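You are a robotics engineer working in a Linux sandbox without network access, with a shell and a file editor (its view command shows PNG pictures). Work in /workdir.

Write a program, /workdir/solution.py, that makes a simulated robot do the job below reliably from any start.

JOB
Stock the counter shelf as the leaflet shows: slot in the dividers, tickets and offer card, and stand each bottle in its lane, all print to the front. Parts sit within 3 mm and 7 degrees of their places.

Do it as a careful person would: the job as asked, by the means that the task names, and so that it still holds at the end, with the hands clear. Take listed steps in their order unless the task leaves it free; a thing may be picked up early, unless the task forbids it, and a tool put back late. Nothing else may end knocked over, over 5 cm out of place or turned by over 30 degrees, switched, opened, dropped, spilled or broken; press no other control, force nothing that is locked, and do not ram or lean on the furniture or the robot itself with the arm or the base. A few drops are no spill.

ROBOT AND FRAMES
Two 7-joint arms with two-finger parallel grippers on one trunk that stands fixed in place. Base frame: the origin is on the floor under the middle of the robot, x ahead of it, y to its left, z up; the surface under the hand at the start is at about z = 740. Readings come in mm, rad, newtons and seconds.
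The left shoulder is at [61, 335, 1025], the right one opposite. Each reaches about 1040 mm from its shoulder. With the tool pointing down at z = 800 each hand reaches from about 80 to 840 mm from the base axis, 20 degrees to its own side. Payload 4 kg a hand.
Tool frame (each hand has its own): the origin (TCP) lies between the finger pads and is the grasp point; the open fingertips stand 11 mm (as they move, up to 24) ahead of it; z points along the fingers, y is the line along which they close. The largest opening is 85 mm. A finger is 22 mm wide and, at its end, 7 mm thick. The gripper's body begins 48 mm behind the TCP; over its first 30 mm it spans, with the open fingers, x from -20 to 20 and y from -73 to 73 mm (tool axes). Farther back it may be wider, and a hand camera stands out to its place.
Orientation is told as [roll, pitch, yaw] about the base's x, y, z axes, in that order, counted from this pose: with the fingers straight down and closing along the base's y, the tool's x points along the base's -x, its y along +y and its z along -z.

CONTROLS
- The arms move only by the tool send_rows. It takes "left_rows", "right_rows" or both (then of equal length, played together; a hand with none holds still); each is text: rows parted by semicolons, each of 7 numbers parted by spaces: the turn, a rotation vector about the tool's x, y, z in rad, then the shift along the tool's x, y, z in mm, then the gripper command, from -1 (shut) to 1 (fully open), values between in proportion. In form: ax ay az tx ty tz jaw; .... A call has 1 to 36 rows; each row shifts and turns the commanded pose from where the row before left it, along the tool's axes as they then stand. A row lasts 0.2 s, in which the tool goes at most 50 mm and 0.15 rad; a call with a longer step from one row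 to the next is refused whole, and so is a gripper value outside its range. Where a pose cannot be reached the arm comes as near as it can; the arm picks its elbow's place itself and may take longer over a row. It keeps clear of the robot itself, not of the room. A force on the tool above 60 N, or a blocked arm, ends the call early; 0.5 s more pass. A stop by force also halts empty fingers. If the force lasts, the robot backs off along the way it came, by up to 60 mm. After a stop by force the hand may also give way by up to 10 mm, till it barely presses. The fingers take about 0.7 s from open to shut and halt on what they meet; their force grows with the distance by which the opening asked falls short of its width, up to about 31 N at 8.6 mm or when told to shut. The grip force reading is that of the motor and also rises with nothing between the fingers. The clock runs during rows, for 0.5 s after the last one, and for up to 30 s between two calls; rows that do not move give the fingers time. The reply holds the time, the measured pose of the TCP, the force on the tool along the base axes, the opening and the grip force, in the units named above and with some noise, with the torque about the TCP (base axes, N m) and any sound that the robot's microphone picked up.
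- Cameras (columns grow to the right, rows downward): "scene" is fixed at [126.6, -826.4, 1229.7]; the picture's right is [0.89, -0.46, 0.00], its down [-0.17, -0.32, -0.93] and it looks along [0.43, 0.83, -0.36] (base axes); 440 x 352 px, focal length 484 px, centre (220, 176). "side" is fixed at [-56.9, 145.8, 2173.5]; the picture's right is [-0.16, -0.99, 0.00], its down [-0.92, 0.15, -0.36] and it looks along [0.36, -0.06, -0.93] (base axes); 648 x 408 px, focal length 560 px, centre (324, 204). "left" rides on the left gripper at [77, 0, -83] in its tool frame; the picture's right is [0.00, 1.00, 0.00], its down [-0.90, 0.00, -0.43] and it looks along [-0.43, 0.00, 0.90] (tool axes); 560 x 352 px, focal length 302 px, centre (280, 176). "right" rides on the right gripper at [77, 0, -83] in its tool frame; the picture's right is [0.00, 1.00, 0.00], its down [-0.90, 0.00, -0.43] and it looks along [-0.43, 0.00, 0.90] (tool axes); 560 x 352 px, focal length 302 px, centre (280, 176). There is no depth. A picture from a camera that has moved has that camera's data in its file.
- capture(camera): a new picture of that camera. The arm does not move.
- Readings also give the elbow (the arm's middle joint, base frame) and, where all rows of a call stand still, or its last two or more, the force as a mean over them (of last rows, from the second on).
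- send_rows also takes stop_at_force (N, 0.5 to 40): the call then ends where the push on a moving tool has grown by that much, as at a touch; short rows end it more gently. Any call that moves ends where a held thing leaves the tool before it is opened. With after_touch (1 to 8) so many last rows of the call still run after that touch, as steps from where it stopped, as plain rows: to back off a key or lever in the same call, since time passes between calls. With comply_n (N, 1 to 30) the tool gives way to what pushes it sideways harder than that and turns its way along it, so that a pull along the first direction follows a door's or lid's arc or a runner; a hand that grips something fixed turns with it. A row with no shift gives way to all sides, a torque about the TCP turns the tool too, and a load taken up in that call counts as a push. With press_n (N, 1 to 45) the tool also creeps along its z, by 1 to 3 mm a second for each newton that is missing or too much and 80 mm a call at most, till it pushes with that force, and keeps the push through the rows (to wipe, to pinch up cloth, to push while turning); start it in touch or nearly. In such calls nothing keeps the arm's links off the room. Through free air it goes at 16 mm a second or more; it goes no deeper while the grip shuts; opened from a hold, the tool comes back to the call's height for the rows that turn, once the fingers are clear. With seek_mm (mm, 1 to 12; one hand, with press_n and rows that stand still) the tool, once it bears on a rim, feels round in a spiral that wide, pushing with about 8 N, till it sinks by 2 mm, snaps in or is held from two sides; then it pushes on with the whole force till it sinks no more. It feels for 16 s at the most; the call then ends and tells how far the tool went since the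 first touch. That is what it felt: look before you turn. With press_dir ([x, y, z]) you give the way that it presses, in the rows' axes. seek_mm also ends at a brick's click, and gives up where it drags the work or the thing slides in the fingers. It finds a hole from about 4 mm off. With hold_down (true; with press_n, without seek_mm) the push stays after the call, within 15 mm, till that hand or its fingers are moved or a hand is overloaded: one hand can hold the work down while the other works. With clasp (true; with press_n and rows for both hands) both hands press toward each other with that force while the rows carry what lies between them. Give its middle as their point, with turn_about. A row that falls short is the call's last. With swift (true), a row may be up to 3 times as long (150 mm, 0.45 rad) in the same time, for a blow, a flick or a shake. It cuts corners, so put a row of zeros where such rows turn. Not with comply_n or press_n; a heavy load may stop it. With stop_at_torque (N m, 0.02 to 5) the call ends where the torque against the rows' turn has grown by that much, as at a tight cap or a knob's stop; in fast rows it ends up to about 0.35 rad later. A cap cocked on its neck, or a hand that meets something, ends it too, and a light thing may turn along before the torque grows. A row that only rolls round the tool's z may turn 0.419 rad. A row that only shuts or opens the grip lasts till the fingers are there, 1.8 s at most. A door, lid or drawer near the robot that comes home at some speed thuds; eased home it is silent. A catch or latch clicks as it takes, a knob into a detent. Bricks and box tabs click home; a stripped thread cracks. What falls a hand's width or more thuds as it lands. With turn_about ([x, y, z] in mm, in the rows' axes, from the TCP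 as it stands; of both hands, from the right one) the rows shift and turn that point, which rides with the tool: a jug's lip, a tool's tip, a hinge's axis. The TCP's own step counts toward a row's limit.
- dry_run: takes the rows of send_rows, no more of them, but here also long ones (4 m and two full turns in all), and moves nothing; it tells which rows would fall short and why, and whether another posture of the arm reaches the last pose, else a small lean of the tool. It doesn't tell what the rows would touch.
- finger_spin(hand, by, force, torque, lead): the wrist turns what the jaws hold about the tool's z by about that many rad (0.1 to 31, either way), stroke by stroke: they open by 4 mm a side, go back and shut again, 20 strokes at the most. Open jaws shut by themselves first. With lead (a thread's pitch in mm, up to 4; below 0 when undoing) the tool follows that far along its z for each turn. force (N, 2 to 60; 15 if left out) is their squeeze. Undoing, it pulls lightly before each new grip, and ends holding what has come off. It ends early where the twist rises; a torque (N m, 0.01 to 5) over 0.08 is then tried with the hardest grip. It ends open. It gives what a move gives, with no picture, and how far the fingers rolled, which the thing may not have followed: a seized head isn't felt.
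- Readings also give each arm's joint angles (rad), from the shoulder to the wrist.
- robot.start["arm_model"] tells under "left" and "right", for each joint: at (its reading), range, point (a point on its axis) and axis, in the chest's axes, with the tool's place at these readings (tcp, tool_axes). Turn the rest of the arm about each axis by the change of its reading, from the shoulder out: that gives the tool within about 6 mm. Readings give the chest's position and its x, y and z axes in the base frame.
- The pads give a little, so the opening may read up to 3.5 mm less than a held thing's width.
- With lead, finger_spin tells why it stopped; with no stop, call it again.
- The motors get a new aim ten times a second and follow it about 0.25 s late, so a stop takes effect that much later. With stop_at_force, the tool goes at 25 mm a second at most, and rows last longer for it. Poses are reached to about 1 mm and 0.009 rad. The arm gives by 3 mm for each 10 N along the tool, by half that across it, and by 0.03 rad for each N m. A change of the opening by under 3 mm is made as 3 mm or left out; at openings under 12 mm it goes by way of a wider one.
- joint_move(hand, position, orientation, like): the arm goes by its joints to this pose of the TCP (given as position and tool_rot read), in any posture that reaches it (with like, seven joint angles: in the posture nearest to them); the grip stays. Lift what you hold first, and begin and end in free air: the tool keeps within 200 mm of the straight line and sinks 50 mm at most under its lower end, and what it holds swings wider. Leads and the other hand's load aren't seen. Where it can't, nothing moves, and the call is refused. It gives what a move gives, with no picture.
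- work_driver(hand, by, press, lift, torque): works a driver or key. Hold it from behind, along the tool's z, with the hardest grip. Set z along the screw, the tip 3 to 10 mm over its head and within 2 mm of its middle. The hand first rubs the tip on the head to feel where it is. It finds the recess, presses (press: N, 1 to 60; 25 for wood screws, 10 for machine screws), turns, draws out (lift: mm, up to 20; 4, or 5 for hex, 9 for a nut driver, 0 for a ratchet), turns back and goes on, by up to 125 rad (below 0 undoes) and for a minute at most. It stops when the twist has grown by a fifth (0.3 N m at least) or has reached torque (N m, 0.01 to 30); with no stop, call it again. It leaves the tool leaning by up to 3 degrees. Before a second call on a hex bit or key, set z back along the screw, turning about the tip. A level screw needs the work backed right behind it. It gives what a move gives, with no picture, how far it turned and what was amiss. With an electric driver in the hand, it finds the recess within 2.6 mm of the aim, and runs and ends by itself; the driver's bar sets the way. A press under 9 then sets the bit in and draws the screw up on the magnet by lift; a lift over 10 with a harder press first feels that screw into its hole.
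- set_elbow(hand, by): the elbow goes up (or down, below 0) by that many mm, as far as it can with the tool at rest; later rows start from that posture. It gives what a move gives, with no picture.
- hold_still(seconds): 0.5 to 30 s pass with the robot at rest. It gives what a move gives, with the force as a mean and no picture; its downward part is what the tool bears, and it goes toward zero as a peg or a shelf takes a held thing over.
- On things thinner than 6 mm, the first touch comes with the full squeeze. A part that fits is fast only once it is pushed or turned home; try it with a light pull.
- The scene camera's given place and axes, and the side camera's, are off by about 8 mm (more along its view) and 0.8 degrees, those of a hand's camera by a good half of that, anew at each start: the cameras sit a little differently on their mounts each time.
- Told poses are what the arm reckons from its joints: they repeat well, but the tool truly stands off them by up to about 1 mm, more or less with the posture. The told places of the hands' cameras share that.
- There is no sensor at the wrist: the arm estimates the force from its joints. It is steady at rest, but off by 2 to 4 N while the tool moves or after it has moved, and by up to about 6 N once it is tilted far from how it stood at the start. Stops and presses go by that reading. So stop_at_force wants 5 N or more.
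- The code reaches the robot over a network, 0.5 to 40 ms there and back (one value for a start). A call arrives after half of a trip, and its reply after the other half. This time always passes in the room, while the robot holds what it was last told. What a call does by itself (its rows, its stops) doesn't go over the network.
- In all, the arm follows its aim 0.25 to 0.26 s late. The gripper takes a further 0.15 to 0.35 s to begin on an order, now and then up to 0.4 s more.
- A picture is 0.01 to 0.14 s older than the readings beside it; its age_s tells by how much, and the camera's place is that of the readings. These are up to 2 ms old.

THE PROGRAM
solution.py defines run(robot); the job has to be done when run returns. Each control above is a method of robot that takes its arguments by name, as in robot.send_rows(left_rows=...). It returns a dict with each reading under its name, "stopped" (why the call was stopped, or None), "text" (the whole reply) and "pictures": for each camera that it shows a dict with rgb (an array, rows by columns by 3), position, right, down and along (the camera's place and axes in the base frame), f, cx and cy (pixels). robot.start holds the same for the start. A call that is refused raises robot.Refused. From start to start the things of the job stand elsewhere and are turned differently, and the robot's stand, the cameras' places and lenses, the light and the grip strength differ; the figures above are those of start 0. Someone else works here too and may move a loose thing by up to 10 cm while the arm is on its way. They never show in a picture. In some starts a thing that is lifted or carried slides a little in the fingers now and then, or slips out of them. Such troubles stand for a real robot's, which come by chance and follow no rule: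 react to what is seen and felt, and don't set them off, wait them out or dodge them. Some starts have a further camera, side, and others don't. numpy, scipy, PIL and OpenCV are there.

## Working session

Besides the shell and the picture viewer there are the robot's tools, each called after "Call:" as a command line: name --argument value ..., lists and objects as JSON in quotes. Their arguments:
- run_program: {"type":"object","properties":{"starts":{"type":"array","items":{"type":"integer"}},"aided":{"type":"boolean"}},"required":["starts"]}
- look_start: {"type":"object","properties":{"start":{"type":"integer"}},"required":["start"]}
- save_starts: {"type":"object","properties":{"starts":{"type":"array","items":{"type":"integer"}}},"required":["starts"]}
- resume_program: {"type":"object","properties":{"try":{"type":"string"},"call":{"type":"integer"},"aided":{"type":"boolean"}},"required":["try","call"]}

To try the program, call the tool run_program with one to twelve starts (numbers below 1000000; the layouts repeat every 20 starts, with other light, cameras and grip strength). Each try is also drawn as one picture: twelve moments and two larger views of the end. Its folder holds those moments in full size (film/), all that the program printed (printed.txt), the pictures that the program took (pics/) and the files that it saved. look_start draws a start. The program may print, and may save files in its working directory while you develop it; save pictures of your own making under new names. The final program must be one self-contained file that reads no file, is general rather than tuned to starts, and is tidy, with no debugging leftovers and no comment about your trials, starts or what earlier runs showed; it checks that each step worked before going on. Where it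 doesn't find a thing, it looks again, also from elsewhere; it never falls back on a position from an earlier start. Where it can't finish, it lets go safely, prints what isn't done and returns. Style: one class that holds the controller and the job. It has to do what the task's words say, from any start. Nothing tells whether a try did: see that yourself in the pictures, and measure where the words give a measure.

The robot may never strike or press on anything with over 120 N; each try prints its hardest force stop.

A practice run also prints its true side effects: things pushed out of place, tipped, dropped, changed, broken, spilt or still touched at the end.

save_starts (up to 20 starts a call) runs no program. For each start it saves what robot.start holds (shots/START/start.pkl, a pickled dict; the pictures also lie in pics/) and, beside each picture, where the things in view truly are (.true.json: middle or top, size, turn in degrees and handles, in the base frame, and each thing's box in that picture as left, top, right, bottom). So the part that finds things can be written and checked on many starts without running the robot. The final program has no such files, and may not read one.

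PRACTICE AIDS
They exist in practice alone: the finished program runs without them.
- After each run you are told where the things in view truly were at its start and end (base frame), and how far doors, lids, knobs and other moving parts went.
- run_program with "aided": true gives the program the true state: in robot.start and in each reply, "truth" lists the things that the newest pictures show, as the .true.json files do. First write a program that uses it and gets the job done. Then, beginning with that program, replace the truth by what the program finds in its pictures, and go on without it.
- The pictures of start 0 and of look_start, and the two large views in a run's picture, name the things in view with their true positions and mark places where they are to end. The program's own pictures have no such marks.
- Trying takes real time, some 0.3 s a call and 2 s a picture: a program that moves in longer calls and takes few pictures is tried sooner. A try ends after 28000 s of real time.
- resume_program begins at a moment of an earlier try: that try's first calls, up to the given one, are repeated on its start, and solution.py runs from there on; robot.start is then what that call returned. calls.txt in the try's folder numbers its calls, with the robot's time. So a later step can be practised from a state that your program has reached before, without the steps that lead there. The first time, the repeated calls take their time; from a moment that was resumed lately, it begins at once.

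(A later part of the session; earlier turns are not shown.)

Call:
run_program --starts '[2,3,4,5,7,8]' --aided true

```text
start 2: the program ran to its end; ended at 134 s after 68 calls; force stops 0; side effects: none; picture: runs/007_start2/film.png
truly, at the start (base frame, mm): counter shelf middle [596.0, 27.0, 827.0], turned -85.0 degrees; shelf divider middle [381.0, 161.0, 776.0], turned -88.0 degrees; shelf divider middle [419.0, 162.0, 776.0], turned -88.0 degrees; shelf divider middle [384.0, 59.0, 776.0], turned -88.0 degrees; shelf divider middle [422.0, 60.0, 776.0], turned -88.0 degrees; shelf ticket middle [427.0, -122.0, 768.0], turned -88.0 degrees; shelf ticket middle [387.0, -43.0, 768.0], turned -88.0 degrees; shelf ticket middle [464.0, -81.0, 768.0], turned -88.0 degrees; shelf ticket middle [389.0, -123.0, 768.0], turned -88.0 degrees; shelf ticket middle [425.0, -42.0, 768.0], turned -88.0 degrees; special offer card middle [458.0, 112.0, 787.0], turned -88.0 degrees; small toilet gel bottle middle [449.0, -236.0, 819.0], turned -24.0 degrees; small toilet gel bottle middle [551.0, -337.0, 819.0], turned 111.0 degrees; small floor cleaner bottle middle [466.0, -338.0, 819.0], turned -14.0 degrees; small floor cleaner bottle middle [634.0, -240.0, 819.0], turned -124.0 degrees; small dish liquid bottle middle [549.0, -241.0, 819.0], turned 41.0 degrees
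truly, at the end (base frame, mm): counter shelf middle [596.0, 27.0, 827.0], turned -85.0 degrees; shelf divider middle [598.0, -7.0, 776.0], turned -175.0 degrees; shelf divider middle [417.0, 162.0, 776.0], turned -88.0 degrees; shelf divider middle [592.0, 61.0, 776.0], turned -175.0 degrees; shelf divider middle [420.0, 60.0, 776.0], turned -88.0 degrees; shelf ticket middle [427.0, -122.0, 768.0], turned -88.0 degrees; shelf ticket middle [386.0, -43.0, 768.0], turned -88.0 degrees; shelf ticket middle [463.0, -81.0, 768.0], turned -88.0 degrees; shelf ticket middle [389.0, -123.0, 768.0], turned -88.0 degrees; shelf ticket middle [424.0, -42.0, 768.0], turned -88.0 degrees; special offer card middle [456.0, 112.0, 787.0], turned -88.0 degrees; small toilet gel bottle middle [449.0, -237.0, 819.0], turned -24.0 degrees; small toilet gel bottle middle [551.0, -337.0, 819.0], turned 111.0 degrees; small floor cleaner bottle middle [467.0, -338.0, 819.0], turned -17.0 degrees; small floor cleaner bottle middle [634.0, -240.0, 819.0], turned -124.0 degrees; small dish liquid bottle middle [550.0, -240.0, 819.0], turned 41.0 degrees
 [0.13 0.11 0.01] F [-1.5, -0.1, 0.8] w 25.5 [-0.361, 0.806, -0.977, 1.529, 0.698, 1.187, 1.543]
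   REL [  0.8  -0.5 -77.7] 41.0 0 w 25.5 32.6 F [-1.5, -0.1, 0.8] [-0.03, -0.22, 0.11] None []
right t 119.1 p [ 548.6 -241.  1060. ] err [-0.4  0.   0. ] [0.2  0.03 0.01] F [-0.6, -0.7, -2.6] w 25.5 [-0.353, 0.656, -1.072, 1.201, 0.562, 1.583, 1.681]
   REL [  0.4   0.  -78. ] 41.0 0 w 25.5 33.0 F [-0.6, -0.7, -2.6] [0.18, 0.0, -0.1] None []
right t 120.8 p [ 450.5  -99.2 1059.8] err [ 0.5  0.8 -0.2] [0.   0.   0.01] F [0.0, -0.5, -2.4] w 25.5 [-0.096, 0.555, -1.093, 1.361, 0.487, 1.51, 1.328]
   REL [  0.5   0.2 -77.8] 41.0 0 w 25.5 32.8 F [0.0, -0.5, -2.4] [0.23, -0.17, -0.02] None []
right t 124.5 p [ 500.1 -448.3 1060.2] err [0.1 1.7 0.2] [ 0.16 -0.01  0.01] F [-0.9, 0.0, -1.9] w 25.5 [-0.911, 0.59, -1.159, 1.351, 0.532, 1.534, 2.089]
   REL [  0.9  -0.7 -77.2] 41.0 0 w 25.5 32.9 F [-0.9, 0.0, -1.9] [-0.03, -0.21, 0.01] None []
right t 127.4 p [ 549.4 -240.  1059.9] err [ 0.4  1.  -0.1] [0.2  0.03 0.01] F [0.3, -0.2, -1.8] w 25.5 [-0.351, 0.66, -1.075, 1.197, 0.565, 1.587, 1.677]
   REL [  0.6   0.  -77.9] 41.0 0 w 25.5 32.7 F [0.3, -0.2, -1.8] [0.11, 0.11, -0.06] None []
right t 129.1 p [ 549.3 -239.2  914.9] err [ 0.3  1.8 -0.1] [ 0.16 -0.01  0.01] F [-0.6, 0.7, -0.9] w 25.5 [-0.367, 0.785, -1.0, 1.504, 0.681, 1.227, 1.555]
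   REL [  0.7  -0.8 -77.9] 41.0 0 w 25.5 32.8 F [-0.6, 0.7, -0.9] [0.04, -0.17, 0.14] None []
STOP stopped in row 3 (right hand): the force on the tool changed by as much as was asked; the commanded pose now lies on the row's line, as far along as the tool got
right t 130.8 p [ 549.3 -240.5  896.7] err [0.3 0.5 6.7] [ 0.16 -0.01  0.01] F [-1.0, 0.2, -1.9] w 25.5 [-0.363, 0.806, -0.979, 1.531, 0.7, 1.185, 1.543]
   REL [  0.7  -0.5 -77.7] 41.0 0 w 25.5 32.9 F [-1.0, 0.2, -1.9] [0.05, -0.12, 0.03] stopped in row 3 (right hand): the force on the tool changed by as much as was asked; the commanded pose now lies on the row's line, as far along as the tool got []
right t 132.5 p [ 549.7 -239.6  896.7] err [0.4 0.9 0. ] [0.2  0.03 0.01] F [-1.4, 0.0, 0.2] w 46.8 [-0.36, 0.806, -0.979, 1.529, 0.7, 1.187, 1.541]
right t 134.4 p [ 549.1 -240.7  999.1] err [ 0.1  0.3 -0.9] [0.2  0.03 0.01] F [-1.0, 0.6, -0.2] w 46.8 [-0.37, 0.695, -1.038, 1.349, 0.588, 1.421, 1.641]
   BACK {'name': 'small dish liquid bottle', 'centre': [550.0, -240.0, 819.0], 'size': [56.0, 33.0, 150.0], 'yaw': 41.0, 'tilt': 0, 'foot_top_z': [744.0, 894.0]} [ 549. -241.  819.]

start 3: the program ran to its end; ended at 133 s after 68 calls; force stops 0; side effects: none; picture: runs/007_start3/film.png
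truly, at the start (base frame, mm): counter shelf middle [519.0, -35.0, 827.0], turned -77.0 degrees; shelf divider middle [303.0, 84.0, 776.0], turned -86.0 degrees; shelf divider middle [341.0, 87.0, 776.0], turned -86.0 degrees; shelf divider middle [310.0, -18.0, 776.0], turned -86.0 degrees; shelf divider middle [348.0, -15.0, 776.0], turned -86.0 degrees; shelf ticket middle [361.0, -196.0, 768.0], turned -86.0 degrees; shelf ticket middle [396.0, -154.0, 768.0], turned -86.0 degrees; shelf ticket middle [323.0, -199.0, 768.0], turned -86.0 degrees; shelf ticket middle [355.0, -117.0, 768.0], turned -86.0 degrees; special offer card middle [382.0, 39.0, 787.0], turned -86.0 degrees; small toilet gel bottle middle [386.0, -336.0, 819.0], turned -68.0 degrees; small toilet gel bottle middle [475.0, -428.0, 819.0], turned 112.0 degrees; small floor cleaner bottle middle [396.0, -450.0, 819.0], turned 86.0 degrees; small floor cleaner bottle middle [556.0, -329.0, 819.0], turned -123.0 degrees; small dish liquid bottle middle [455.0, -310.0, 819.0], turned -140.0 degrees; small dish liquid bottle middle [560.0, -425.0, 819.0], turned -168.0 degrees
truly, at the end (base frame, mm): counter shelf middle [519.0, -35.0, 827.0], turned -77.0 degrees; shelf divider middle [512.0, -2.0, 776.0], turned -167.0 degrees; shelf divider middle [340.0, 87.0, 776.0], turned -86.0 degrees; shelf divider middle [496.0, 65.0, 776.0], turned -167.0 degrees; shelf divider middle [348.0, -15.0, 776.0], turned -86.0 degrees; special offer card middle [382.0, 39.0, 787.0], turned -86.0 degrees; small toilet gel bottle middle [387.0, -337.0, 819.0], turned -68.0 degrees; small toilet gel bottle middle [475.0, -428.0, 819.0], turned 112.0 degrees; small floor cleaner bottle middle [398.0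, -451.0, 819.0], turned 81.0 degrees; small floor cleaner bottle middle [556.0, -329.0, 819.0], turned -123.0 degrees; small dish liquid bottle middle [455.0, -311.0, 819.0], turned -147.0 degrees; small dish liquid bottle middle [560.0, -425.0, 819.0], turned -168.0 degrees; small bathroom cleaner bottle middle [311.0, 262.0, 761.0], turned -177.0 degrees; small bathroom cleaner bottle middle [391.0, 267.0, 761.0], turned 3.0 degrees; small bathroom cleaner bottle middle [473.0, 272.0, 761.0], turned -177.0 degrees; small bathroom cleaner bottle middle [554.0, 277.0, 761.0], turned -177.0 degrees
0.742, 0.801, -1.316, 1.874, 0.848, 1.18, 1.389]
   REL [  0.1  -0.3 -77.9] -140.0 0 w 25.6 37.2 F [1.7, -0.3, 1.5] [0.08, 0.13, 0.05] None []
right t 120.2 p [ 454.5 -309.8 1060.8] err [-0.5  0.2  0.8] [ 0.13  0.11 -0.02] F [-1.2, -0.5, -1.9] w 25.6 [-0.822, 0.627, -1.518, 1.543, 0.623, 1.562, 1.58]
   REL [  0.5  -0.2 -77.8] -140.0 0 w 25.6 36.2 F [-1.2, -0.5, -1.9] [-0.03, -0.18, -0.14] None []
right t 122.3 p [ 450.5 -100.1 1059.7] err [ 0.5 -0.1 -0.3] [ 0.01  0.16 -0.08] F [-0.4, -0.1, -0.3] w 25.6 [-0.155, 0.646, -1.29, 1.36, 0.614, 1.574, 1.201]
   REL [  0.5   0.1 -77.7] -140.0 0 w 25.6 36.7 F [-0.4, -0.1, -0.3] [-0.08, -0.18, 0.02] None []
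right t 125.4 p [ 499.6 -450.4 1059.5] err [-0.4 -0.4 -0.5] [-0.25 -0.06 -0.02] F [-1.1, 0.2, -1.3] w 25.6 [-0.969, 0.744, -1.456, 1.353, 0.744, 1.655, 1.899]
   REL [  0.4  -0.6 -79.5] -145.0 0 w 25.6 37.1 F [-1.1, 0.2, -1.3] [-0.06, -0.18, -0.09] None []
right t 126.9 p [ 454.5 -310.8 1060.1] err [-0.5 -0.8  0.1] [-0.21 -0.02 -0.08] F [0.5, -0.5, -0.9] w 25.3 [-0.82, 0.609, -1.494, 1.546, 0.611, 1.55, 1.593]
   REL [  0.5  -0.2 -83.1] -147.0 0 w 25.3 37.1 F [0.5, -0.5, -0.9] [-0.02, -0.03, 0.05] None []
right t 128.6 p [ 454.8 -310.2  914.2] err [-0.2 -0.2 -0.8] [-0.25 -0.06  0.04] F [-0.6, 0.4, -1.8] w 25.3 [-0.749, 0.759, -1.321, 1.852, 0.803, 1.201, 1.426]
   REL [  0.2  -0.8 -83.2] -147.0 0 w 25.3 36.8 F [-0.6, 0.4, -1.8] [-0.15, -0.14, 0.04] None []
STOP stopped in row 3 (right hand): the force on the tool changed by as much as was asked; the commanded pose now lies on the row's line, as far along as the tool got
right t 130.0 p [ 453.4 -310.3  902.7] err [-1.6 -0.3 12.7] [-0.16  0.01  0.04] F [-0.6, 0.9, -1.0] w 25.3 [-0.742, 0.771, -1.302, 1.873, 0.82, 1.171, 1.412]
   REL [  0.6  -0.7 -83.7] -147.0 0 w 25.3 37.1 F [-0.6, 0.9, -1.0] [-0.19, -0.22, 0.08] stopped in row 3 (right hand): the force on the tool changed by as much as was asked; the commanded pose now lies on the row's line, as far along as the tool got []
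right t 131.5 p [ 454.7 -310.4  902.6] err [ 1.3 -0.1 -0.1] [-0.16  0.01  0.04] F [-1.4, -0.3, 2.2] w 46.7 [-0.74, 0.773, -1.3, 1.869, 0.822, 1.173, 1.412]
right t 132.6 p [ 456.  -310.2 1000. ] err [ 1.  -0.2  0. ] [-0.06 -0.2  -0.02] F [0.5, -1.7, 1.6] w 46.7 [-0.808, 0.665, -1.44, 1.688, 0.674, 1.396, 1.534]
   BACK {'name': 'small dish liquid bottle', 'centre': [455.0, -311.0, 819.0], 'size': [56.0, 33.0, 150.0], 'yaw': -147.0, 'tilt': 0, 'foot_top_z': [744.0, 894.0]} [ 455. -310.  819.]

start 4: the program ran to its end; ended at 139 s after 68 calls; force stops 0; side effects: none; picture: runs/007_start4/film.png
truly, at the start (base frame, mm): counter shelf middle [528.0, 38.0, 827.0], turned -94.0 degrees; shelf divider middle [351.0, 160.0, 776.0], turned -100.0 degrees; shelf divider middle [389.0, 154.0, 776.0], turned -100.0 degrees; shelf divider middle [334.0, 60.0, 776.0], turned -100.0 degrees; shelf divider middle [371.0, 53.0, 776.0], turned -100.0 degrees; shelf ticket middle [340.0, -126.0, 768.0], turned -100.0 degrees; shelf ticket middle [316.0, -41.0, 768.0], turned -100.0 degrees; shelf ticket middle [384.0, -93.0, 768.0], turned -100.0 degrees; shelf ticket middle [302.0, -119.0, 768.0], turned -100.0 degrees; shelf ticket middle [353.0, -47.0, 768.0], turned -100.0 degrees; special offer card middle [417.0, 97.0, 787.0], turned -100.0 degrees; small toilet gel bottle middle [366.0, -259.0, 819.0], turned -72.0 degrees; small toilet gel bottle middle [448.0, -357.0, 819.0], turned 108.0 degrees; small floor cleaner bottle middle [363.0, -355.0, 819.0], turned -17.0 degrees; small floor cleaner bottle middle [536.0, -264.0, 819.0], turned -127.0 degrees; small dish liquid bottle middle [451.0, -261.0, 819.0], turned 38.0 degrees
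truly, at the end (base frame, mm): counter shelf middle [528.0, 38.0, 827.0], turned -94.0 degrees; shelf divider middle [526.0, 4.0, 776.0], turned 176.0 degrees; shelf divider middle [388.0, 154.0, 776.0], turned -100.0 degrees; shelf divider middle [534.0, 140.0, 776.0], turned 176.0 degrees; shelf divider middle [531.0, 72.0, 776.0], turned 176.0 degrees; shelf ticket middle [340.0, -126.0, 768.0], turned -100.0 degrees; shelf ticket middle [316.0, -41.0, 768.0], turned -100.0 degrees; shelf ticket middle [384.0, -93.0, 768.0], turned -100.0 degrees; shelf ticket middle [302.0, -119.0, 768.0], turned -100.0 degrees; shelf ticket middle [353.0, -47.0, 768.0], turned -100.0 degrees; special offer card middle [417.0, 97.0, 787.0], turned -100.0 degrees; small toilet gel bottle middle [365.0, -258.0, 819.0], turned -72.0 degrees; small toilet gel bottle middle [448.0, -357.0, 819.0], turned 108.0 degrees; small floor cleaner bottle middle [363.0, -355.0, 819.0], turned -17.0 degrees; small floor cleaner bottle middle [536.0, -264.0, 819.0], turned -127.0 degrees; small dish liquid bottle middle [451.0, -261.0, 819.0], turned 38.0 degrees
 F [0.2, -1.1, 0.7] w 25.7 [-0.579, 0.723, -1.196, 1.871, 0.759, 1.105, 1.321]
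   REL [  0.    0.4 -77.4] 38.0 0 w 25.7 38.3 F [0.2, -1.1, 0.7] [0.06, -0.02, 0.04] None []
right t 124.7 p [ 450.8 -260.8 1059.4] err [-0.2  0.2 -0.6] [-0.11  0.14  0.09] F [0.6, -0.6, -2.0] w 25.7 [-0.677, 0.552, -1.393, 1.539, 0.543, 1.508, 1.51]
   REL [  1.2  -0.2 -77.4] 38.0 0 w 25.7 38.7 F [0.6, -0.6, -2.0] [0.15, 0.1, 0.12] None []
right t 126.6 p [ 449.6  -99.6 1058.5] err [-0.4  0.4 -1.5] [-0.02 -0.16  0.09] F [-0.5, -1.9, -1.1] w 25.7 [-0.141, 0.613, -1.229, 1.37, 0.574, 1.545, 1.201]
   REL [  0.4  -0.4 -77.5] 38.0 0 w 25.7 38.4 F [-0.5, -1.9, -1.1] [0.27, -0.24, 0.02] None []
right t 130.2 p [ 500.1 -449.3 1060.2] err [0.1 0.7 0.2] [-0.12  0.05  0.09] F [-0.3, 0.4, -1.8] w 25.7 [-0.958, 0.696, -1.375, 1.351, 0.684, 1.616, 1.913]
   REL [  0.9  -0.7 -77.2] 38.0 0 w 25.7 38.9 F [-0.3, 0.4, -1.8] [-0.19, -0.14, -0.03] None []
right t 132.2 p [ 450.3 -260.  1059.3] err [-0.7  1.  -0.7] [-0.21 -0.02 -0.02] F [0.8, -1.0, -2.8] w 25.7 [-0.675, 0.538, -1.381, 1.545, 0.532, 1.496, 1.517]
   REL [  0.7   0.  -77.3] 38.0 0 w 25.7 39.3 F [0.8, -1.0, -2.8] [-0.01, -0.02, -0.1] None []
right t 134.7 p [ 450.2 -261.4  914.4] err [-0.8 -0.4 -0.6] [-0.09 -0.07  0.09] F [0.0, 0.1, -0.9] w 25.7 [-0.595, 0.688, -1.216, 1.85, 0.719, 1.133, 1.351]
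   REL [  0.8   0.4 -77.4] 38.0 0 w 25.7 38.6 F [0.0, 0.1, -0.9] [-0.2, -0.11, 0.09] None []
STOP stopped in row 3 (right hand): the force on the tool changed by as much as was asked; the commanded pose now lies on the row's line, as far along as the tool got
right t 136.3 p [ 451.1 -261.   896.5] err [0.1 0.  6.5] [-0.09 -0.07  0.09] F [0.3, 1.0, -2.6] w 25.7 [-0.574, 0.71, -1.182, 1.874, 0.75, 1.091, 1.328]
   REL [  0.9   0.  -77.5] 38.0 0 w 25.7 39.0 F [0.3, 1.0, -2.6] [-0.12, 0.0, -0.04] stopped in row 3 (right hand): the force on the tool changed by as much as was asked; the commanded pose now lies on the row's line, as far along as the tool got []
right t 137.8 p [ 450.1 -261.1  896.1] err [-1.  -0.1 -0.4] [-0.09 -0.07  0.09] F [0.5, 0.3, -0.6] w 46.9 [-0.576, 0.71, -1.182, 1.878, 0.75, 1.089, 1.326]
right t 139.1 p [ 450.5 -260.8  999.9] err [-0.5  0.2 -0.1] [-0.18 -0.14  0.09] F [-0.2, -0.5, -0.2] w 46.9 [-0.658, 0.579, -1.316, 1.688, 0.579, 1.333, 1.473]
   BACK {'name': 'small dish liquid bottle', 'centre': [451.0, -261.0, 819.0], 'size': [56.0, 33.0, 150.0], 'yaw': 38.0, 'tilt': 0, 'foot_top_z': [744.0, 894.0]} [ 451. -261.  819.]

start 5: the program ran to its end; ended at 136 s after 68 calls; force stops 0; side effects: none; picture: runs/007_start5/film.png
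truly, at the start (base frame, mm): counter shelf middle [559.0, -101.0, 827.0], turned -103.0 degrees; shelf divider middle [355.0, 43.0, 776.0], turned -95.0 degrees; shelf divider middle [392.0, 39.0, 776.0], turned -95.0 degrees; shelf divider middle [345.0, -59.0, 776.0], turned -95.0 degrees; shelf divider middle [383.0, -63.0, 776.0], turned -95.0 degrees; shelf ticket middle [366.0, -244.0, 768.0], turned -95.0 degrees; shelf ticket middle [335.0, -161.0, 768.0], turned -95.0 degrees; shelf ticket middle [407.0, -208.0, 768.0], turned -95.0 degrees; shelf ticket middle [328.0, -240.0, 768.0], turned -95.0 degrees; shelf ticket middle [373.0, -164.0, 768.0], turned -95.0 degrees; special offer card middle [425.0, -15.0, 787.0], turned -95.0 degrees; small toilet gel bottle middle [400.0, -386.0, 819.0], turned -69.0 degrees; small toilet gel bottle middle [487.0, -480.0, 819.0], turned 111.0 degrees; small floor cleaner bottle middle [402.0, -482.0, 819.0], turned -14.0 degrees; small floor cleaner bottle middle [570.0, -382.0, 819.0], turned -124.0 degrees; small dish liquid bottle middle [480.0, -360.0, 819.0], turned -158.0 degrees
truly, at the end (base frame, mm): counter shelf middle [559.0, -101.0, 827.0], turned -103.0 degrees; shelf divider middle [566.0, -67.0, 776.0], turned 167.0 degrees; shelf divider middle [392.0, 39.0, 776.0], turned -95.0 degrees; shelf divider middle [582.0, -2.0, 776.0], turned 167.0 degrees; shelf divider middle [552.0, -134.0, 776.0], turned 167.0 degrees; shelf ticket middle [366.0, -244.0, 768.0], turned -95.0 degrees; shelf ticket middle [335.0, -161.0, 768.0], turned -95.0 degrees; shelf ticket middle [407.0, -208.0, 768.0], turned -95.0 degrees; shelf ticket middle [328.0, -240.0, 768.0], turned -95.0 degrees; shelf ticket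 middle [373.0, -164.0, 768.0], turned -95.0 degrees; special offer card middle [425.0, -15.0, 787.0], turned -95.0 degrees; small toilet gel bottle middle [405.0, -420.0, 819.0], turned -72.0 degrees; small toilet gel bottle middle [492.0, -456.0, 819.0], turned 151.0 degrees; small floor cleaner bottle middle [402.0, -481.0, 819.0], turned -14.0 degrees; small floor cleaner bottle middle [570.0, -382.0, 819.0], turned -124.0 degrees; small dish liquid bottle middle [480.0, -360.0, 819.0], turned -158.0 degrees
4.2] err [-76.1 -50.5 -12.8] [-1.6   0.07 75.55] F [-0.2, -2.3, 13.3] w 52.8 [0.738, 0.906, 1.651, 2.101, -0.958, 1.286, -1.702]
   REL [ 76.1  50.5 -65.2] -158.0 0 w 52.8 14.7 F [-0.2, -2.3, 13.3] [-0.4, -0.33, -0.04] None []
STOP stopped in row 4 (right hand): the held thing left the tool; the commanded pose is now the measured one
right t 118.2 p [ 403.3 -407.3  950.4] err [ -76.7  -47.3 -109.6] [-0.39 -0.06 75.73] F [-0.1, 0.0, -0.6] w 10.0 [0.794, 0.822, 1.775, 1.979, -0.812, 1.431, -1.794]
   REL [  76.7   47.3 -131.4] -158.0 0 w 10.0 10.8 F [-0.1, 0.0, -0.6] [-0.03, -0.22, -0.03] stopped in row 4 (right hand): the held thing left the tool; the commanded pose is now the measured one []
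right t 124.2 p [ 124.8 -289.6 1055.3] err [-325.2 -189.6   -4.7] [-0.87 -0.14 75.9 ] F [0.0, 0.5, -1.5] w 0.0 [-0.276, -0.663, -0.225, 2.189, -0.131, 1.592, -2.911]
   REL [ 355.2  -70.4 -236.3] -158.0 0 w 0.0 25.9 F [0.0, 0.5, -1.5] [0.04, -0.22, -0.01] None []
right t 128.2 p [ 475.8 -327.6 1057.2] err [-24.2 122.4  -2.8] [-0.39 -0.06 75.79] F [-0.5, 0.3, -1.6] w 0.0 [-0.145, 0.267, -0.201, 1.517, 0.058, 1.361, -3.065]
   REL [   4.2  -32.4 -238.2] -158.0 0 w 0.0 25.8 F [-0.5, 0.3, -1.6] [0.17, -0.25, 0.04] None []
right t 130.2 p [ 384.7 -324.2 1056.6] err [-95.3  35.8  -3.4] [-0.33  0.05 75.79] F [0.6, -0.7, 0.4] w 0.0 [-0.164, 0.054, -0.192, 1.773, 0.016, 1.314, -3.037]
   REL [  95.3  -35.8 -237.6] -158.0 0 w 0.0 25.4 F [0.6, -0.7, 0.4] [0.4, 0.01, 0.03] None []
right t 131.9 p [ 384.7 -325.5  911. ] err [-95.3  34.5  -4. ] [-0.16  0.09 75.91] F [-0.7, 0.1, -0.6] w 0.0 [-0.066, 0.23, -0.096, 2.093, 0.035, 0.82, -3.054]
   REL [ 95.3 -34.5 -92. ] -158.0 0 w 0.0 25.6 F [-0.7, 0.1, -0.6] [0.14, -0.18, 0.12] None []
right t 133.4 p [ 385.3 -325.   886.4] err [-94.7  35.   -3.6] [-0.22 -0.01 75.91] F [-0.2, 1.7, 0.2] w 0.0 [-0.058, 0.279, -0.089, 2.131, 0.042, 0.731, -3.063]
   REL [ 94.7 -35.  -67.4] -158.0 0 w 0.0 26.0 F [-0.2, 1.7, 0.2] [-0.16, -0.24, 0.17] None []
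right t 134.9 p [ 328.1 -408.8  883.3] err [-57.2 -83.8  -3.1] [-0.22 -0.01 75.91] F [0.3, 3.8, -1.1] w 47.2 [-0.236, 0.194, 0.061, 2.269, -0.016, 0.675, -2.697]
right t 136.2 p [ 385.2 -324.   996.4] err [-94.8  36.   -3.6] [-0.55  0.03 75.79] F [0.1, 1.7, -0.2] w 47.2 [-0.007, 0.098, -0.031, 1.925, 0.012, 1.114, -3.037]
   BACK {'name': 'small dish liquid bottle', 'centre': [480.0, -360.0, 819.0], 'size': [56.0, 33.0, 150.0], 'yaw': -158.0, 'tilt': 0, 'foot_top_z': [744.0, 894.0]} [ 480. -360.  819.]

start 7: the program ran to its end; ended at 138 s after 68 calls; force stops 0; side effects: none; picture: runs/007_start7/film.png
truly, at the start (base frame, mm): counter shelf middle [548.0, 54.0, 827.0], turned -90.0 degrees; shelf divider middle [340.0, 172.0, 776.0], turned -88.0 degrees; shelf divider middle [378.0, 173.0, 776.0], turned -88.0 degrees; shelf divider middle [343.0, 70.0, 776.0], turned -88.0 degrees; shelf divider middle [381.0, 71.0, 776.0], turned -88.0 degrees; shelf ticket middle [386.0, -111.0, 768.0], turned -88.0 degrees; shelf ticket middle [346.0, -32.0, 768.0], turned -88.0 degrees; shelf ticket middle [423.0, -70.0, 768.0], turned -88.0 degrees; shelf ticket middle [348.0, -112.0, 768.0], turned -88.0 degrees; shelf ticket middle [383.0, -31.0, 768.0], turned -88.0 degrees; special offer card middle [417.0, 123.0, 787.0], turned -88.0 degrees; small toilet gel bottle middle [437.0, -245.0, 819.0], turned -69.0 degrees; small toilet gel bottle middle [525.0, -339.0, 819.0], turned 111.0 degrees; small floor cleaner bottle middle [440.0, -341.0, 819.0], turned -14.0 degrees; small floor cleaner bottle middle [607.0, -241.0, 819.0], turned -124.0 degrees; small dish liquid bottle middle [514.0, -222.0, 819.0], turned 71.0 degrees
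truly, at the end (base frame, mm): counter shelf middle [548.0, 54.0, 827.0], turned -90.0 degrees; shelf divider middle [547.0, 88.0, 776.0], turned -180.0 degrees; shelf divider middle [377.0, 173.0, 776.0], turned -88.0 degrees; shelf divider middle [548.0, 156.0, 776.0], turned -180.0 degrees; shelf divider middle [548.0, 20.0, 776.0], turned -180.0 degrees; shelf ticket middle [385.0, -111.0, 768.0], turned -88.0 degrees; shelf ticket middle [345.0, -32.0, 768.0], turned -88.0 degrees; shelf ticket middle [422.0, -70.0, 768.0], turned -88.0 degrees; shelf ticket middle [347.0, -112.0, 768.0], turned -88.0 degrees; shelf ticket middle [383.0, -31.0, 768.0], turned -88.0 degrees; special offer card middle [417.0, 123.0, 787.0], turned -88.0 degrees; small toilet gel bottle middle [437.0, -245.0, 819.0], turned -69.0 degrees; small toilet gel bottle middle [525.0, -339.0, 819.0], turned 111.0 degrees; small floor cleaner bottle middle [440.0, -341.0, 819.0], turned -13.0 degrees; small floor cleaner bottle middle [607.0, -241.0, 819.0], turned -124.0 degrees; small dish liquid bottle middle [514.0, -222.0, 819.0], turned 64.0 degrees
5.5 [-0.096, 0.583, -0.503, 1.653, 0.323, 0.988, -0.852]
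   REL [ -0.4  -0.4 -78. ] 71.0 0 w 25.5 42.0 F [-0.1, 2.2, -1.3] [-0.48, -0.16, 0.05] None []
right t 122.8 p [ 513.8 -221.6 1060.3] err [-0.2  0.4  0.3] [ 0.07 -0.15 -0.11] F [-0.5, 2.7, -1.8] w 25.5 [-0.12, 0.435, -0.562, 1.326, 0.227, 1.443, -0.761]
   REL [ -0.8  -0.4 -78.3] 71.0 0 w 25.5 41.6 F [-0.5, 2.7, -1.8] [-0.53, -0.23, -0.05] None []
right t 124.3 p [ 450.5 -100.2 1060.3] err [ 0.5 -0.2  0.3] [-0.04 -0.11 -0.23] F [-1.2, 1.5, -2.0] w 25.5 [0.136, 0.41, -0.607, 1.372, 0.234, 1.429, -1.072]
   REL [ -0.5   0.2 -79.3] 67.0 0 w 25.5 42.0 F [-1.2, 1.5, -2.0] [-0.36, -0.13, -0.02] None []
right t 128.0 p [ 498.8 -448.8 1060.6] err [-1.2  1.2  0.6] [ 0.11 -0.04 -0.23] F [-1.6, 3.0, -2.9] w 25.5 [-0.564, 0.387, -0.45, 1.37, 0.166, 1.421, -0.215]
   REL [ -0.8   0.8 -79.6] 67.0 0 w 25.5 41.9 F [-1.6, 3.0, -2.9] [-0.49, -0.48, -0.19] None []
right t 130.8 p [ 513.4 -222.7 1061. ] err [-0.6 -0.7  1. ] [ 0.07 -0.15 -0.23] F [-1.8, 2.1, -2.4] w 25.5 [-0.098, 0.426, -0.518, 1.326, 0.208, 1.442, -0.744]
   REL [ -0.4   0.7 -79. ] 67.0 0 w 25.5 42.0 F [-1.8, 2.1, -2.4] [-0.31, -0.22, -0.07] None []
right t 132.6 p [ 514.1 -221.6  915. ] err [0.1 0.4 0. ] [ 0.07 -0.15 -0.23] F [-1.2, 2.3, -2.9] w 25.2 [-0.086, 0.553, -0.485, 1.628, 0.29, 1.03, -0.824]
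   REL [ -0.1  -0.4 -81. ] 64.0 0 w 25.2 41.2 F [-1.2, 2.3, -2.9] [-0.37, -0.3, 0.24] None []
STOP stopped in row 3 (right hand): the force on the tool changed by as much as was asked; the commanded pose now lies on the row's line, as far along as the tool got
right t 134.1 p [ 514.2 -222.3  900.1] err [ 0.2 -0.3 10.1] [ 0.    0.   -0.23] F [-0.3, 1.8, -3.0] w 25.2 [-0.079, 0.572, -0.473, 1.649, 0.298, 0.991, -0.829]
   REL [ -1.2   0.3 -81.1] 64.0 0 w 25.2 41.7 F [-0.3, 1.8, -3.0] [-0.47, -0.21, 0.05] stopped in row 3 (right hand): the force on the tool changed by as much as was asked; the commanded pose now lies on the row's line, as far along as the tool got []
right t 136.4 p [ 513.9 -221.4  900.3] err [-0.3  0.9  0.2] [ 0.    0.   -0.23] F [-1.2, 1.2, -0.9] w 46.5 [-0.075, 0.572, -0.471, 1.649, 0.298, 0.991, -0.831]
right t 137.6 p [ 513.3 -220.4 1000. ] err [-0.7  1.6  0. ] [ 0.07 -0.15 -0.23] F [0.2, 3.0, -0.7] w 46.5 [-0.087, 0.461, -0.494, 1.473, 0.223, 1.262, -0.764]
   BACK {'name': 'small dish liquid bottle', 'centre': [514.0, -222.0, 819.0], 'size': [56.0, 33.0, 150.0], 'yaw': 64.0, 'tilt': 0, 'foot_top_z': [744.0, 894.0]} [ 514. -222.  819.]

start 8: the program ran to its end; ended at 119 s after 68 calls; force stops 0; side effects: none; picture: runs/007_start8/film.png
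truly, at the start (base frame, mm): counter shelf middle [551.0, -21.0, 827.0], turned -95.0 degrees; shelf divider middle [342.0, 147.0, 776.0], turned -93.0 degrees; shelf divider middle [380.0, 144.0, 776.0], turned -93.0 degrees; shelf divider middle [336.0, 45.0, 776.0], turned -93.0 degrees; shelf divider middle [374.0, 43.0, 776.0], turned -93.0 degrees; shelf ticket middle [364.0, -139.0, 768.0], turned -93.0 degrees; shelf ticket middle [330.0, -57.0, 768.0], turned -93.0 degrees; shelf ticket middle [404.0, -101.0, 768.0], turned -93.0 degrees; shelf ticket middle [326.0, -137.0, 768.0], turned -93.0 degrees; shelf ticket middle [368.0, -59.0, 768.0], turned -93.0 degrees; special offer card middle [415.0, 91.0, 787.0], turned -93.0 degrees; small toilet gel bottle middle [402.0, -242.0, 819.0], turned 39.0 degrees; small toilet gel bottle middle [472.0, -367.0, 819.0], turned -14.0 degrees; small floor cleaner bottle middle [395.0, -354.0, 819.0], turned -18.0 degrees; small floor cleaner bottle middle [569.0, -267.0, 819.0], turned -128.0 degrees; small dish liquid bottle middle [490.0, -248.0, 819.0], turned 10.0 degrees
truly, at the end (base frame, mm): counter shelf middle [551.0, -21.0, 827.0], turned -95.0 degrees; shelf divider middle [554.0, 13.0, 776.0], turned 175.0 degrees; shelf divider middle [380.0, 144.0, 776.0], turned -93.0 degrees; shelf divider middle [560.0, 80.0, 776.0], turned 175.0 degrees; shelf divider middle [547.0, -55.0, 776.0], turned 175.0 degrees; shelf ticket middle [364.0, -139.0, 768.0], turned -93.0 degrees; shelf ticket middle [330.0, -57.0, 768.0], turned -93.0 degrees; shelf ticket middle [404.0, -101.0, 768.0], turned -93.0 degrees; shelf ticket middle [326.0, -137.0, 768.0], turned -93.0 degrees; shelf ticket middle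 [368.0, -59.0, 768.0], turned -93.0 degrees; special offer card middle [415.0, 91.0, 787.0], turned -93.0 degrees; small toilet gel bottle middle [448.0, -387.0, 769.0], turned 87.0 degrees; small toilet gel bottle middle [483.0, -348.0, 819.0], turned -10.0 degrees; small floor cleaner bottle middle [423.0, -264.0, 772.0], turned -22.0 degrees; small floor cleaner bottle middle [570.0, -267.0, 819.0], turned -128.0 degrees; small dish liquid bottle middle [487.0, -210.0, 796.0], turned 6.0 degrees
] w 0.0 [1.159, 1.323, 2.063, 2.073, -1.114, 1.852, -3.061]
   REL [ 98.6 -19.  -77.9] 1.0 0 w 0.0 19.0 F [-1.0, 0.0, 1.5] [0.01, -0.07, 0.02] None []
right t 107.7 p [ 393.6 -223.2 1007.7] err [-101.4   17.8  -52.3] [-0.25 -0.94 33.77] F [0.6, 0.0, -1.2] w 0.0 [1.121, 1.196, 2.272, 1.868, -0.949, 2.051, -3.065]
   REL [ 101.4  -17.8 -188.7] 1.0 0 w 0.0 18.5 F [0.6, 0.0, -1.2] [-0.08, 0.09, -0.18] None []
right t 108.4 p [ 377.4 -212.5 1006.2] err [ -72.6 -112.5  -53.8] [-0.14 -1.45 34.29] F [0.2, -0.1, 1.1] w 0.0 [1.173, 1.201, 2.304, 1.909, -0.927, 2.051, -3.056]
   REL [ 117.6  -28.5 -187.2] 1.0 0 w 0.0 18.9 F [0.2, -0.1, 1.1] [0.14, 0.15, 0.05] None []
right t 111.1 p [ 581.3 -437.9 1008.3] err [ 81.3  12.1 -51.7] [ 0.15 -1.36 34.8 ] F [-0.3, 0.3, -0.5] w 0.0 [0.375, 1.189, 1.983, 1.265, -1.318, 2.053, -3.061]
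   REL [ -86.3  196.9 -189.3] 1.0 0 w 0.0 19.2 F [-0.3, 0.3, -0.5] [0.02, 0.13, 0.04] None []
right t 113.2 p [ 457.5 -268.2 1006.7] err [-37.5 -27.2 -53.3] [-0.13 -1.45 34.8 ] F [0.3, 0.0, -0.7] w 0.0 [0.937, 1.168, 2.149, 1.731, -1.052, 2.012, -3.058]
   REL [  37.5   27.2 -187.7] 1.0 0 w 0.0 18.8 F [0.3, 0.0, -0.7] [0.31, 0.02, 0.09] None []
right t 114.9 p [ 461.4 -268.6  862. ] err [-33.6 -27.6 -53. ] [-0.02 -1.6  34.69] F [-0.9, 0.2, 3.8] w 0.0 [0.969, 1.332, 1.888, 1.972, -1.25, 1.754, -3.018]
   REL [ 35.6  27.6 -43. ] 2.0 2 w 0.0 19.5 F [-0.9, 0.2, 3.8] [0.06, -0.04, 0.27] None []
STOP stopped in row 2 (right hand): the force on the tool changed by as much as was asked; the commanded pose now lies on the row's line, as far along as the tool got
right t 115.8 p [ 461.9 -268.   861.9] err [-33.1 -27.  -28.1] [-0.06 -2.04 34.81] F [-1.3, -0.1, 2.4] w 0.0 [0.972, 1.328, 1.887, 1.977, -1.253, 1.747, -3.016]
   REL [ 35.1  27.  -41.9] 1.0 2 w 0.0 18.4 F [-1.3, -0.1, 2.4] [0.08, -0.11, 0.16] stopped in row 2 (right hand): the force on the tool changed by as much as was asked; the commanded pose now lies on the row's line, as far along as the tool got []
right t 117.5 p [ 461.5 -267.5  861.7] err [-0.4  0.5 -0.2] [-0.2  -1.6  34.69] F [0.1, 0.0, 0.4] w 46.4 [0.974, 1.332, 1.887, 1.972, -1.248, 1.749, -3.025]
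right t 118.6 p [ 465.6 -243.4  946.6] err [-29.4  -2.4 -53.4] [-0.33 -1.58 34.69] F [1.1, 0.1, -0.6] w 46.8 [0.949, 1.347, 2.159, 1.817, -1.196, 2.049, -3.065]
   BACK {'name': 'small dish liquid bottle', 'centre': [487.0, -210.0, 796.0], 'size': [56.0, 33.0, 150.0], 'yaw': 6.0, 'tilt': 59, 'foot_top_z': [738.0, 855.0]} [ 495. -241.  819.]
```

```bash
cd /workdir && ls && cat base.py
```

```text
base.py
e1.py
e2.py
e3.py
e4.py
fitrack.py
fitshelf.py
kin.py
mont.py
pics
runs
sfm.py
shots
solution.py
start0
t1.py
t2.py
t3.py
tmp
truth.py
vis.py
import numpy as np, cv2, pickle, time, os
from scipy.spatial.transform import Rotation as Rot
np.set_printoptions(precision=2,suppress=True,linewidth=160)
R0=np.diag([-1.,1.,-1.])
CAMP=np.array([77.,0,-83.]); CAMA=np.array([-0.429,0,0.9033])
def ori(yaw=0,lx=0,ly=0):
    "yaw, then fingers lean toward +x by lx and toward +y by ly (deg)"
    return Rot.from_rotvec([ly,-lx,0],degrees=True).as_matrix()@Rot.from_euler('z',yaw,degrees=True).as_matrix()@R0
class Ex:
    def __init__(s,robot):
        s.r=robot; s.last=robot.start; s.jaw={'left':1,'right':1}; s.shots=[]; s.o={'left':np.zeros(3),'right':np.zeros(3)}
        s.truth=robot.start.get('truth',[]); s.cmd={h:s.pose(h) for h in ('left','right')}
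    def pose(s,h):
        return np.array(s.last[h+'_position'],float), Rot.from_euler('xyz',s.last[h+'_tool_rot']).as_matrix()@R0
    def rows(s,h,way,step=45,turn=0.14,jaw=None):
        p,R=s.cmd[h]; out=[]; o=s.o[h]
        if jaw is not None: s.jaw[h]=jaw
        for q,O in way:
            q=np.array(q,float); O=np.array(O,float)
            n=max(1,int(np.ceil(max(np.linalg.norm(q-p)/step,np.radians(np.linalg.norm(O-o))/turn*1.1))))
            d=(q-p)/n
            for i in range(n):
                Q=ori(*(o+(O-o)*(i+1)/n)); rv=Rot.from_matrix(R.T@Q).as_rotvec()
                a=np.linalg.norm(rv)
                if a>0.149: rv*=0.149/a
                out.append(' '.join('%.5f'%v for v in [*rv,*(R.T@d),s.jaw[h]]))
                R=R@Rot.from_rotvec(rv).as_matrix()
            p=q;o=O
        s.o[h]=o; s.cmd[h]=(p,R)
        return out
    def go(s,h,*way,step=45,turn=0.14,jaw=None,still=0,**kw):
        rows=s.rows(h,way,step,turn,jaw)+['0 0 0 0 0 0 %f'%s.jaw[h]]*still
        for i in range(0,len(rows),36):
            s.last=s.r.send_rows(**{h+'_rows':';'.join(rows[i:i+36])},**kw)
            if s.last['stopped']: print('STOP',s.last['stopped']); s.cmd[h]=(s.pose(h)[0],s.cmd[h][1]); break
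        p,R=s.pose(h)
        print(h,'t',s.last['t'],'p',p,'err',np.round(p-way[-1][0],1),np.round(np.degrees(Rot.from_matrix(R@ori(*way[-1][1]).T).as_rotvec()),2),'F',s.last[h+'_ft_force'],'w',s.last[h+'_grip_width'],s.last[h+'_joint angles'])
    def snap(s,h,tag=''):
        r=s.r.capture(camera=h)
        d=dict(r['pictures'][h]); d['tag']=tag; d['hand']=h; d['truth']=r.get('truth'); d['last']={k:v for k,v in s.last.items() if k not in('pictures','truth','text','arm_model')}
        if d['truth']: s.truth=d['truth']
        s.shots.append(d); return d
    def view(s,h,target,dist,o,tag='',still=2):
        p=np.array(target,float)-ori(*o)@(CAMA*dist+CAMP)
        s.go(h,(p,o),still=still); return s.snap(h,tag)
    def save(s):
        pickle.dump(s.shots,open('shots.pkl','wb'))
    def thing(s,name):
        return [t for t in s.truth if name in t['name']]
```

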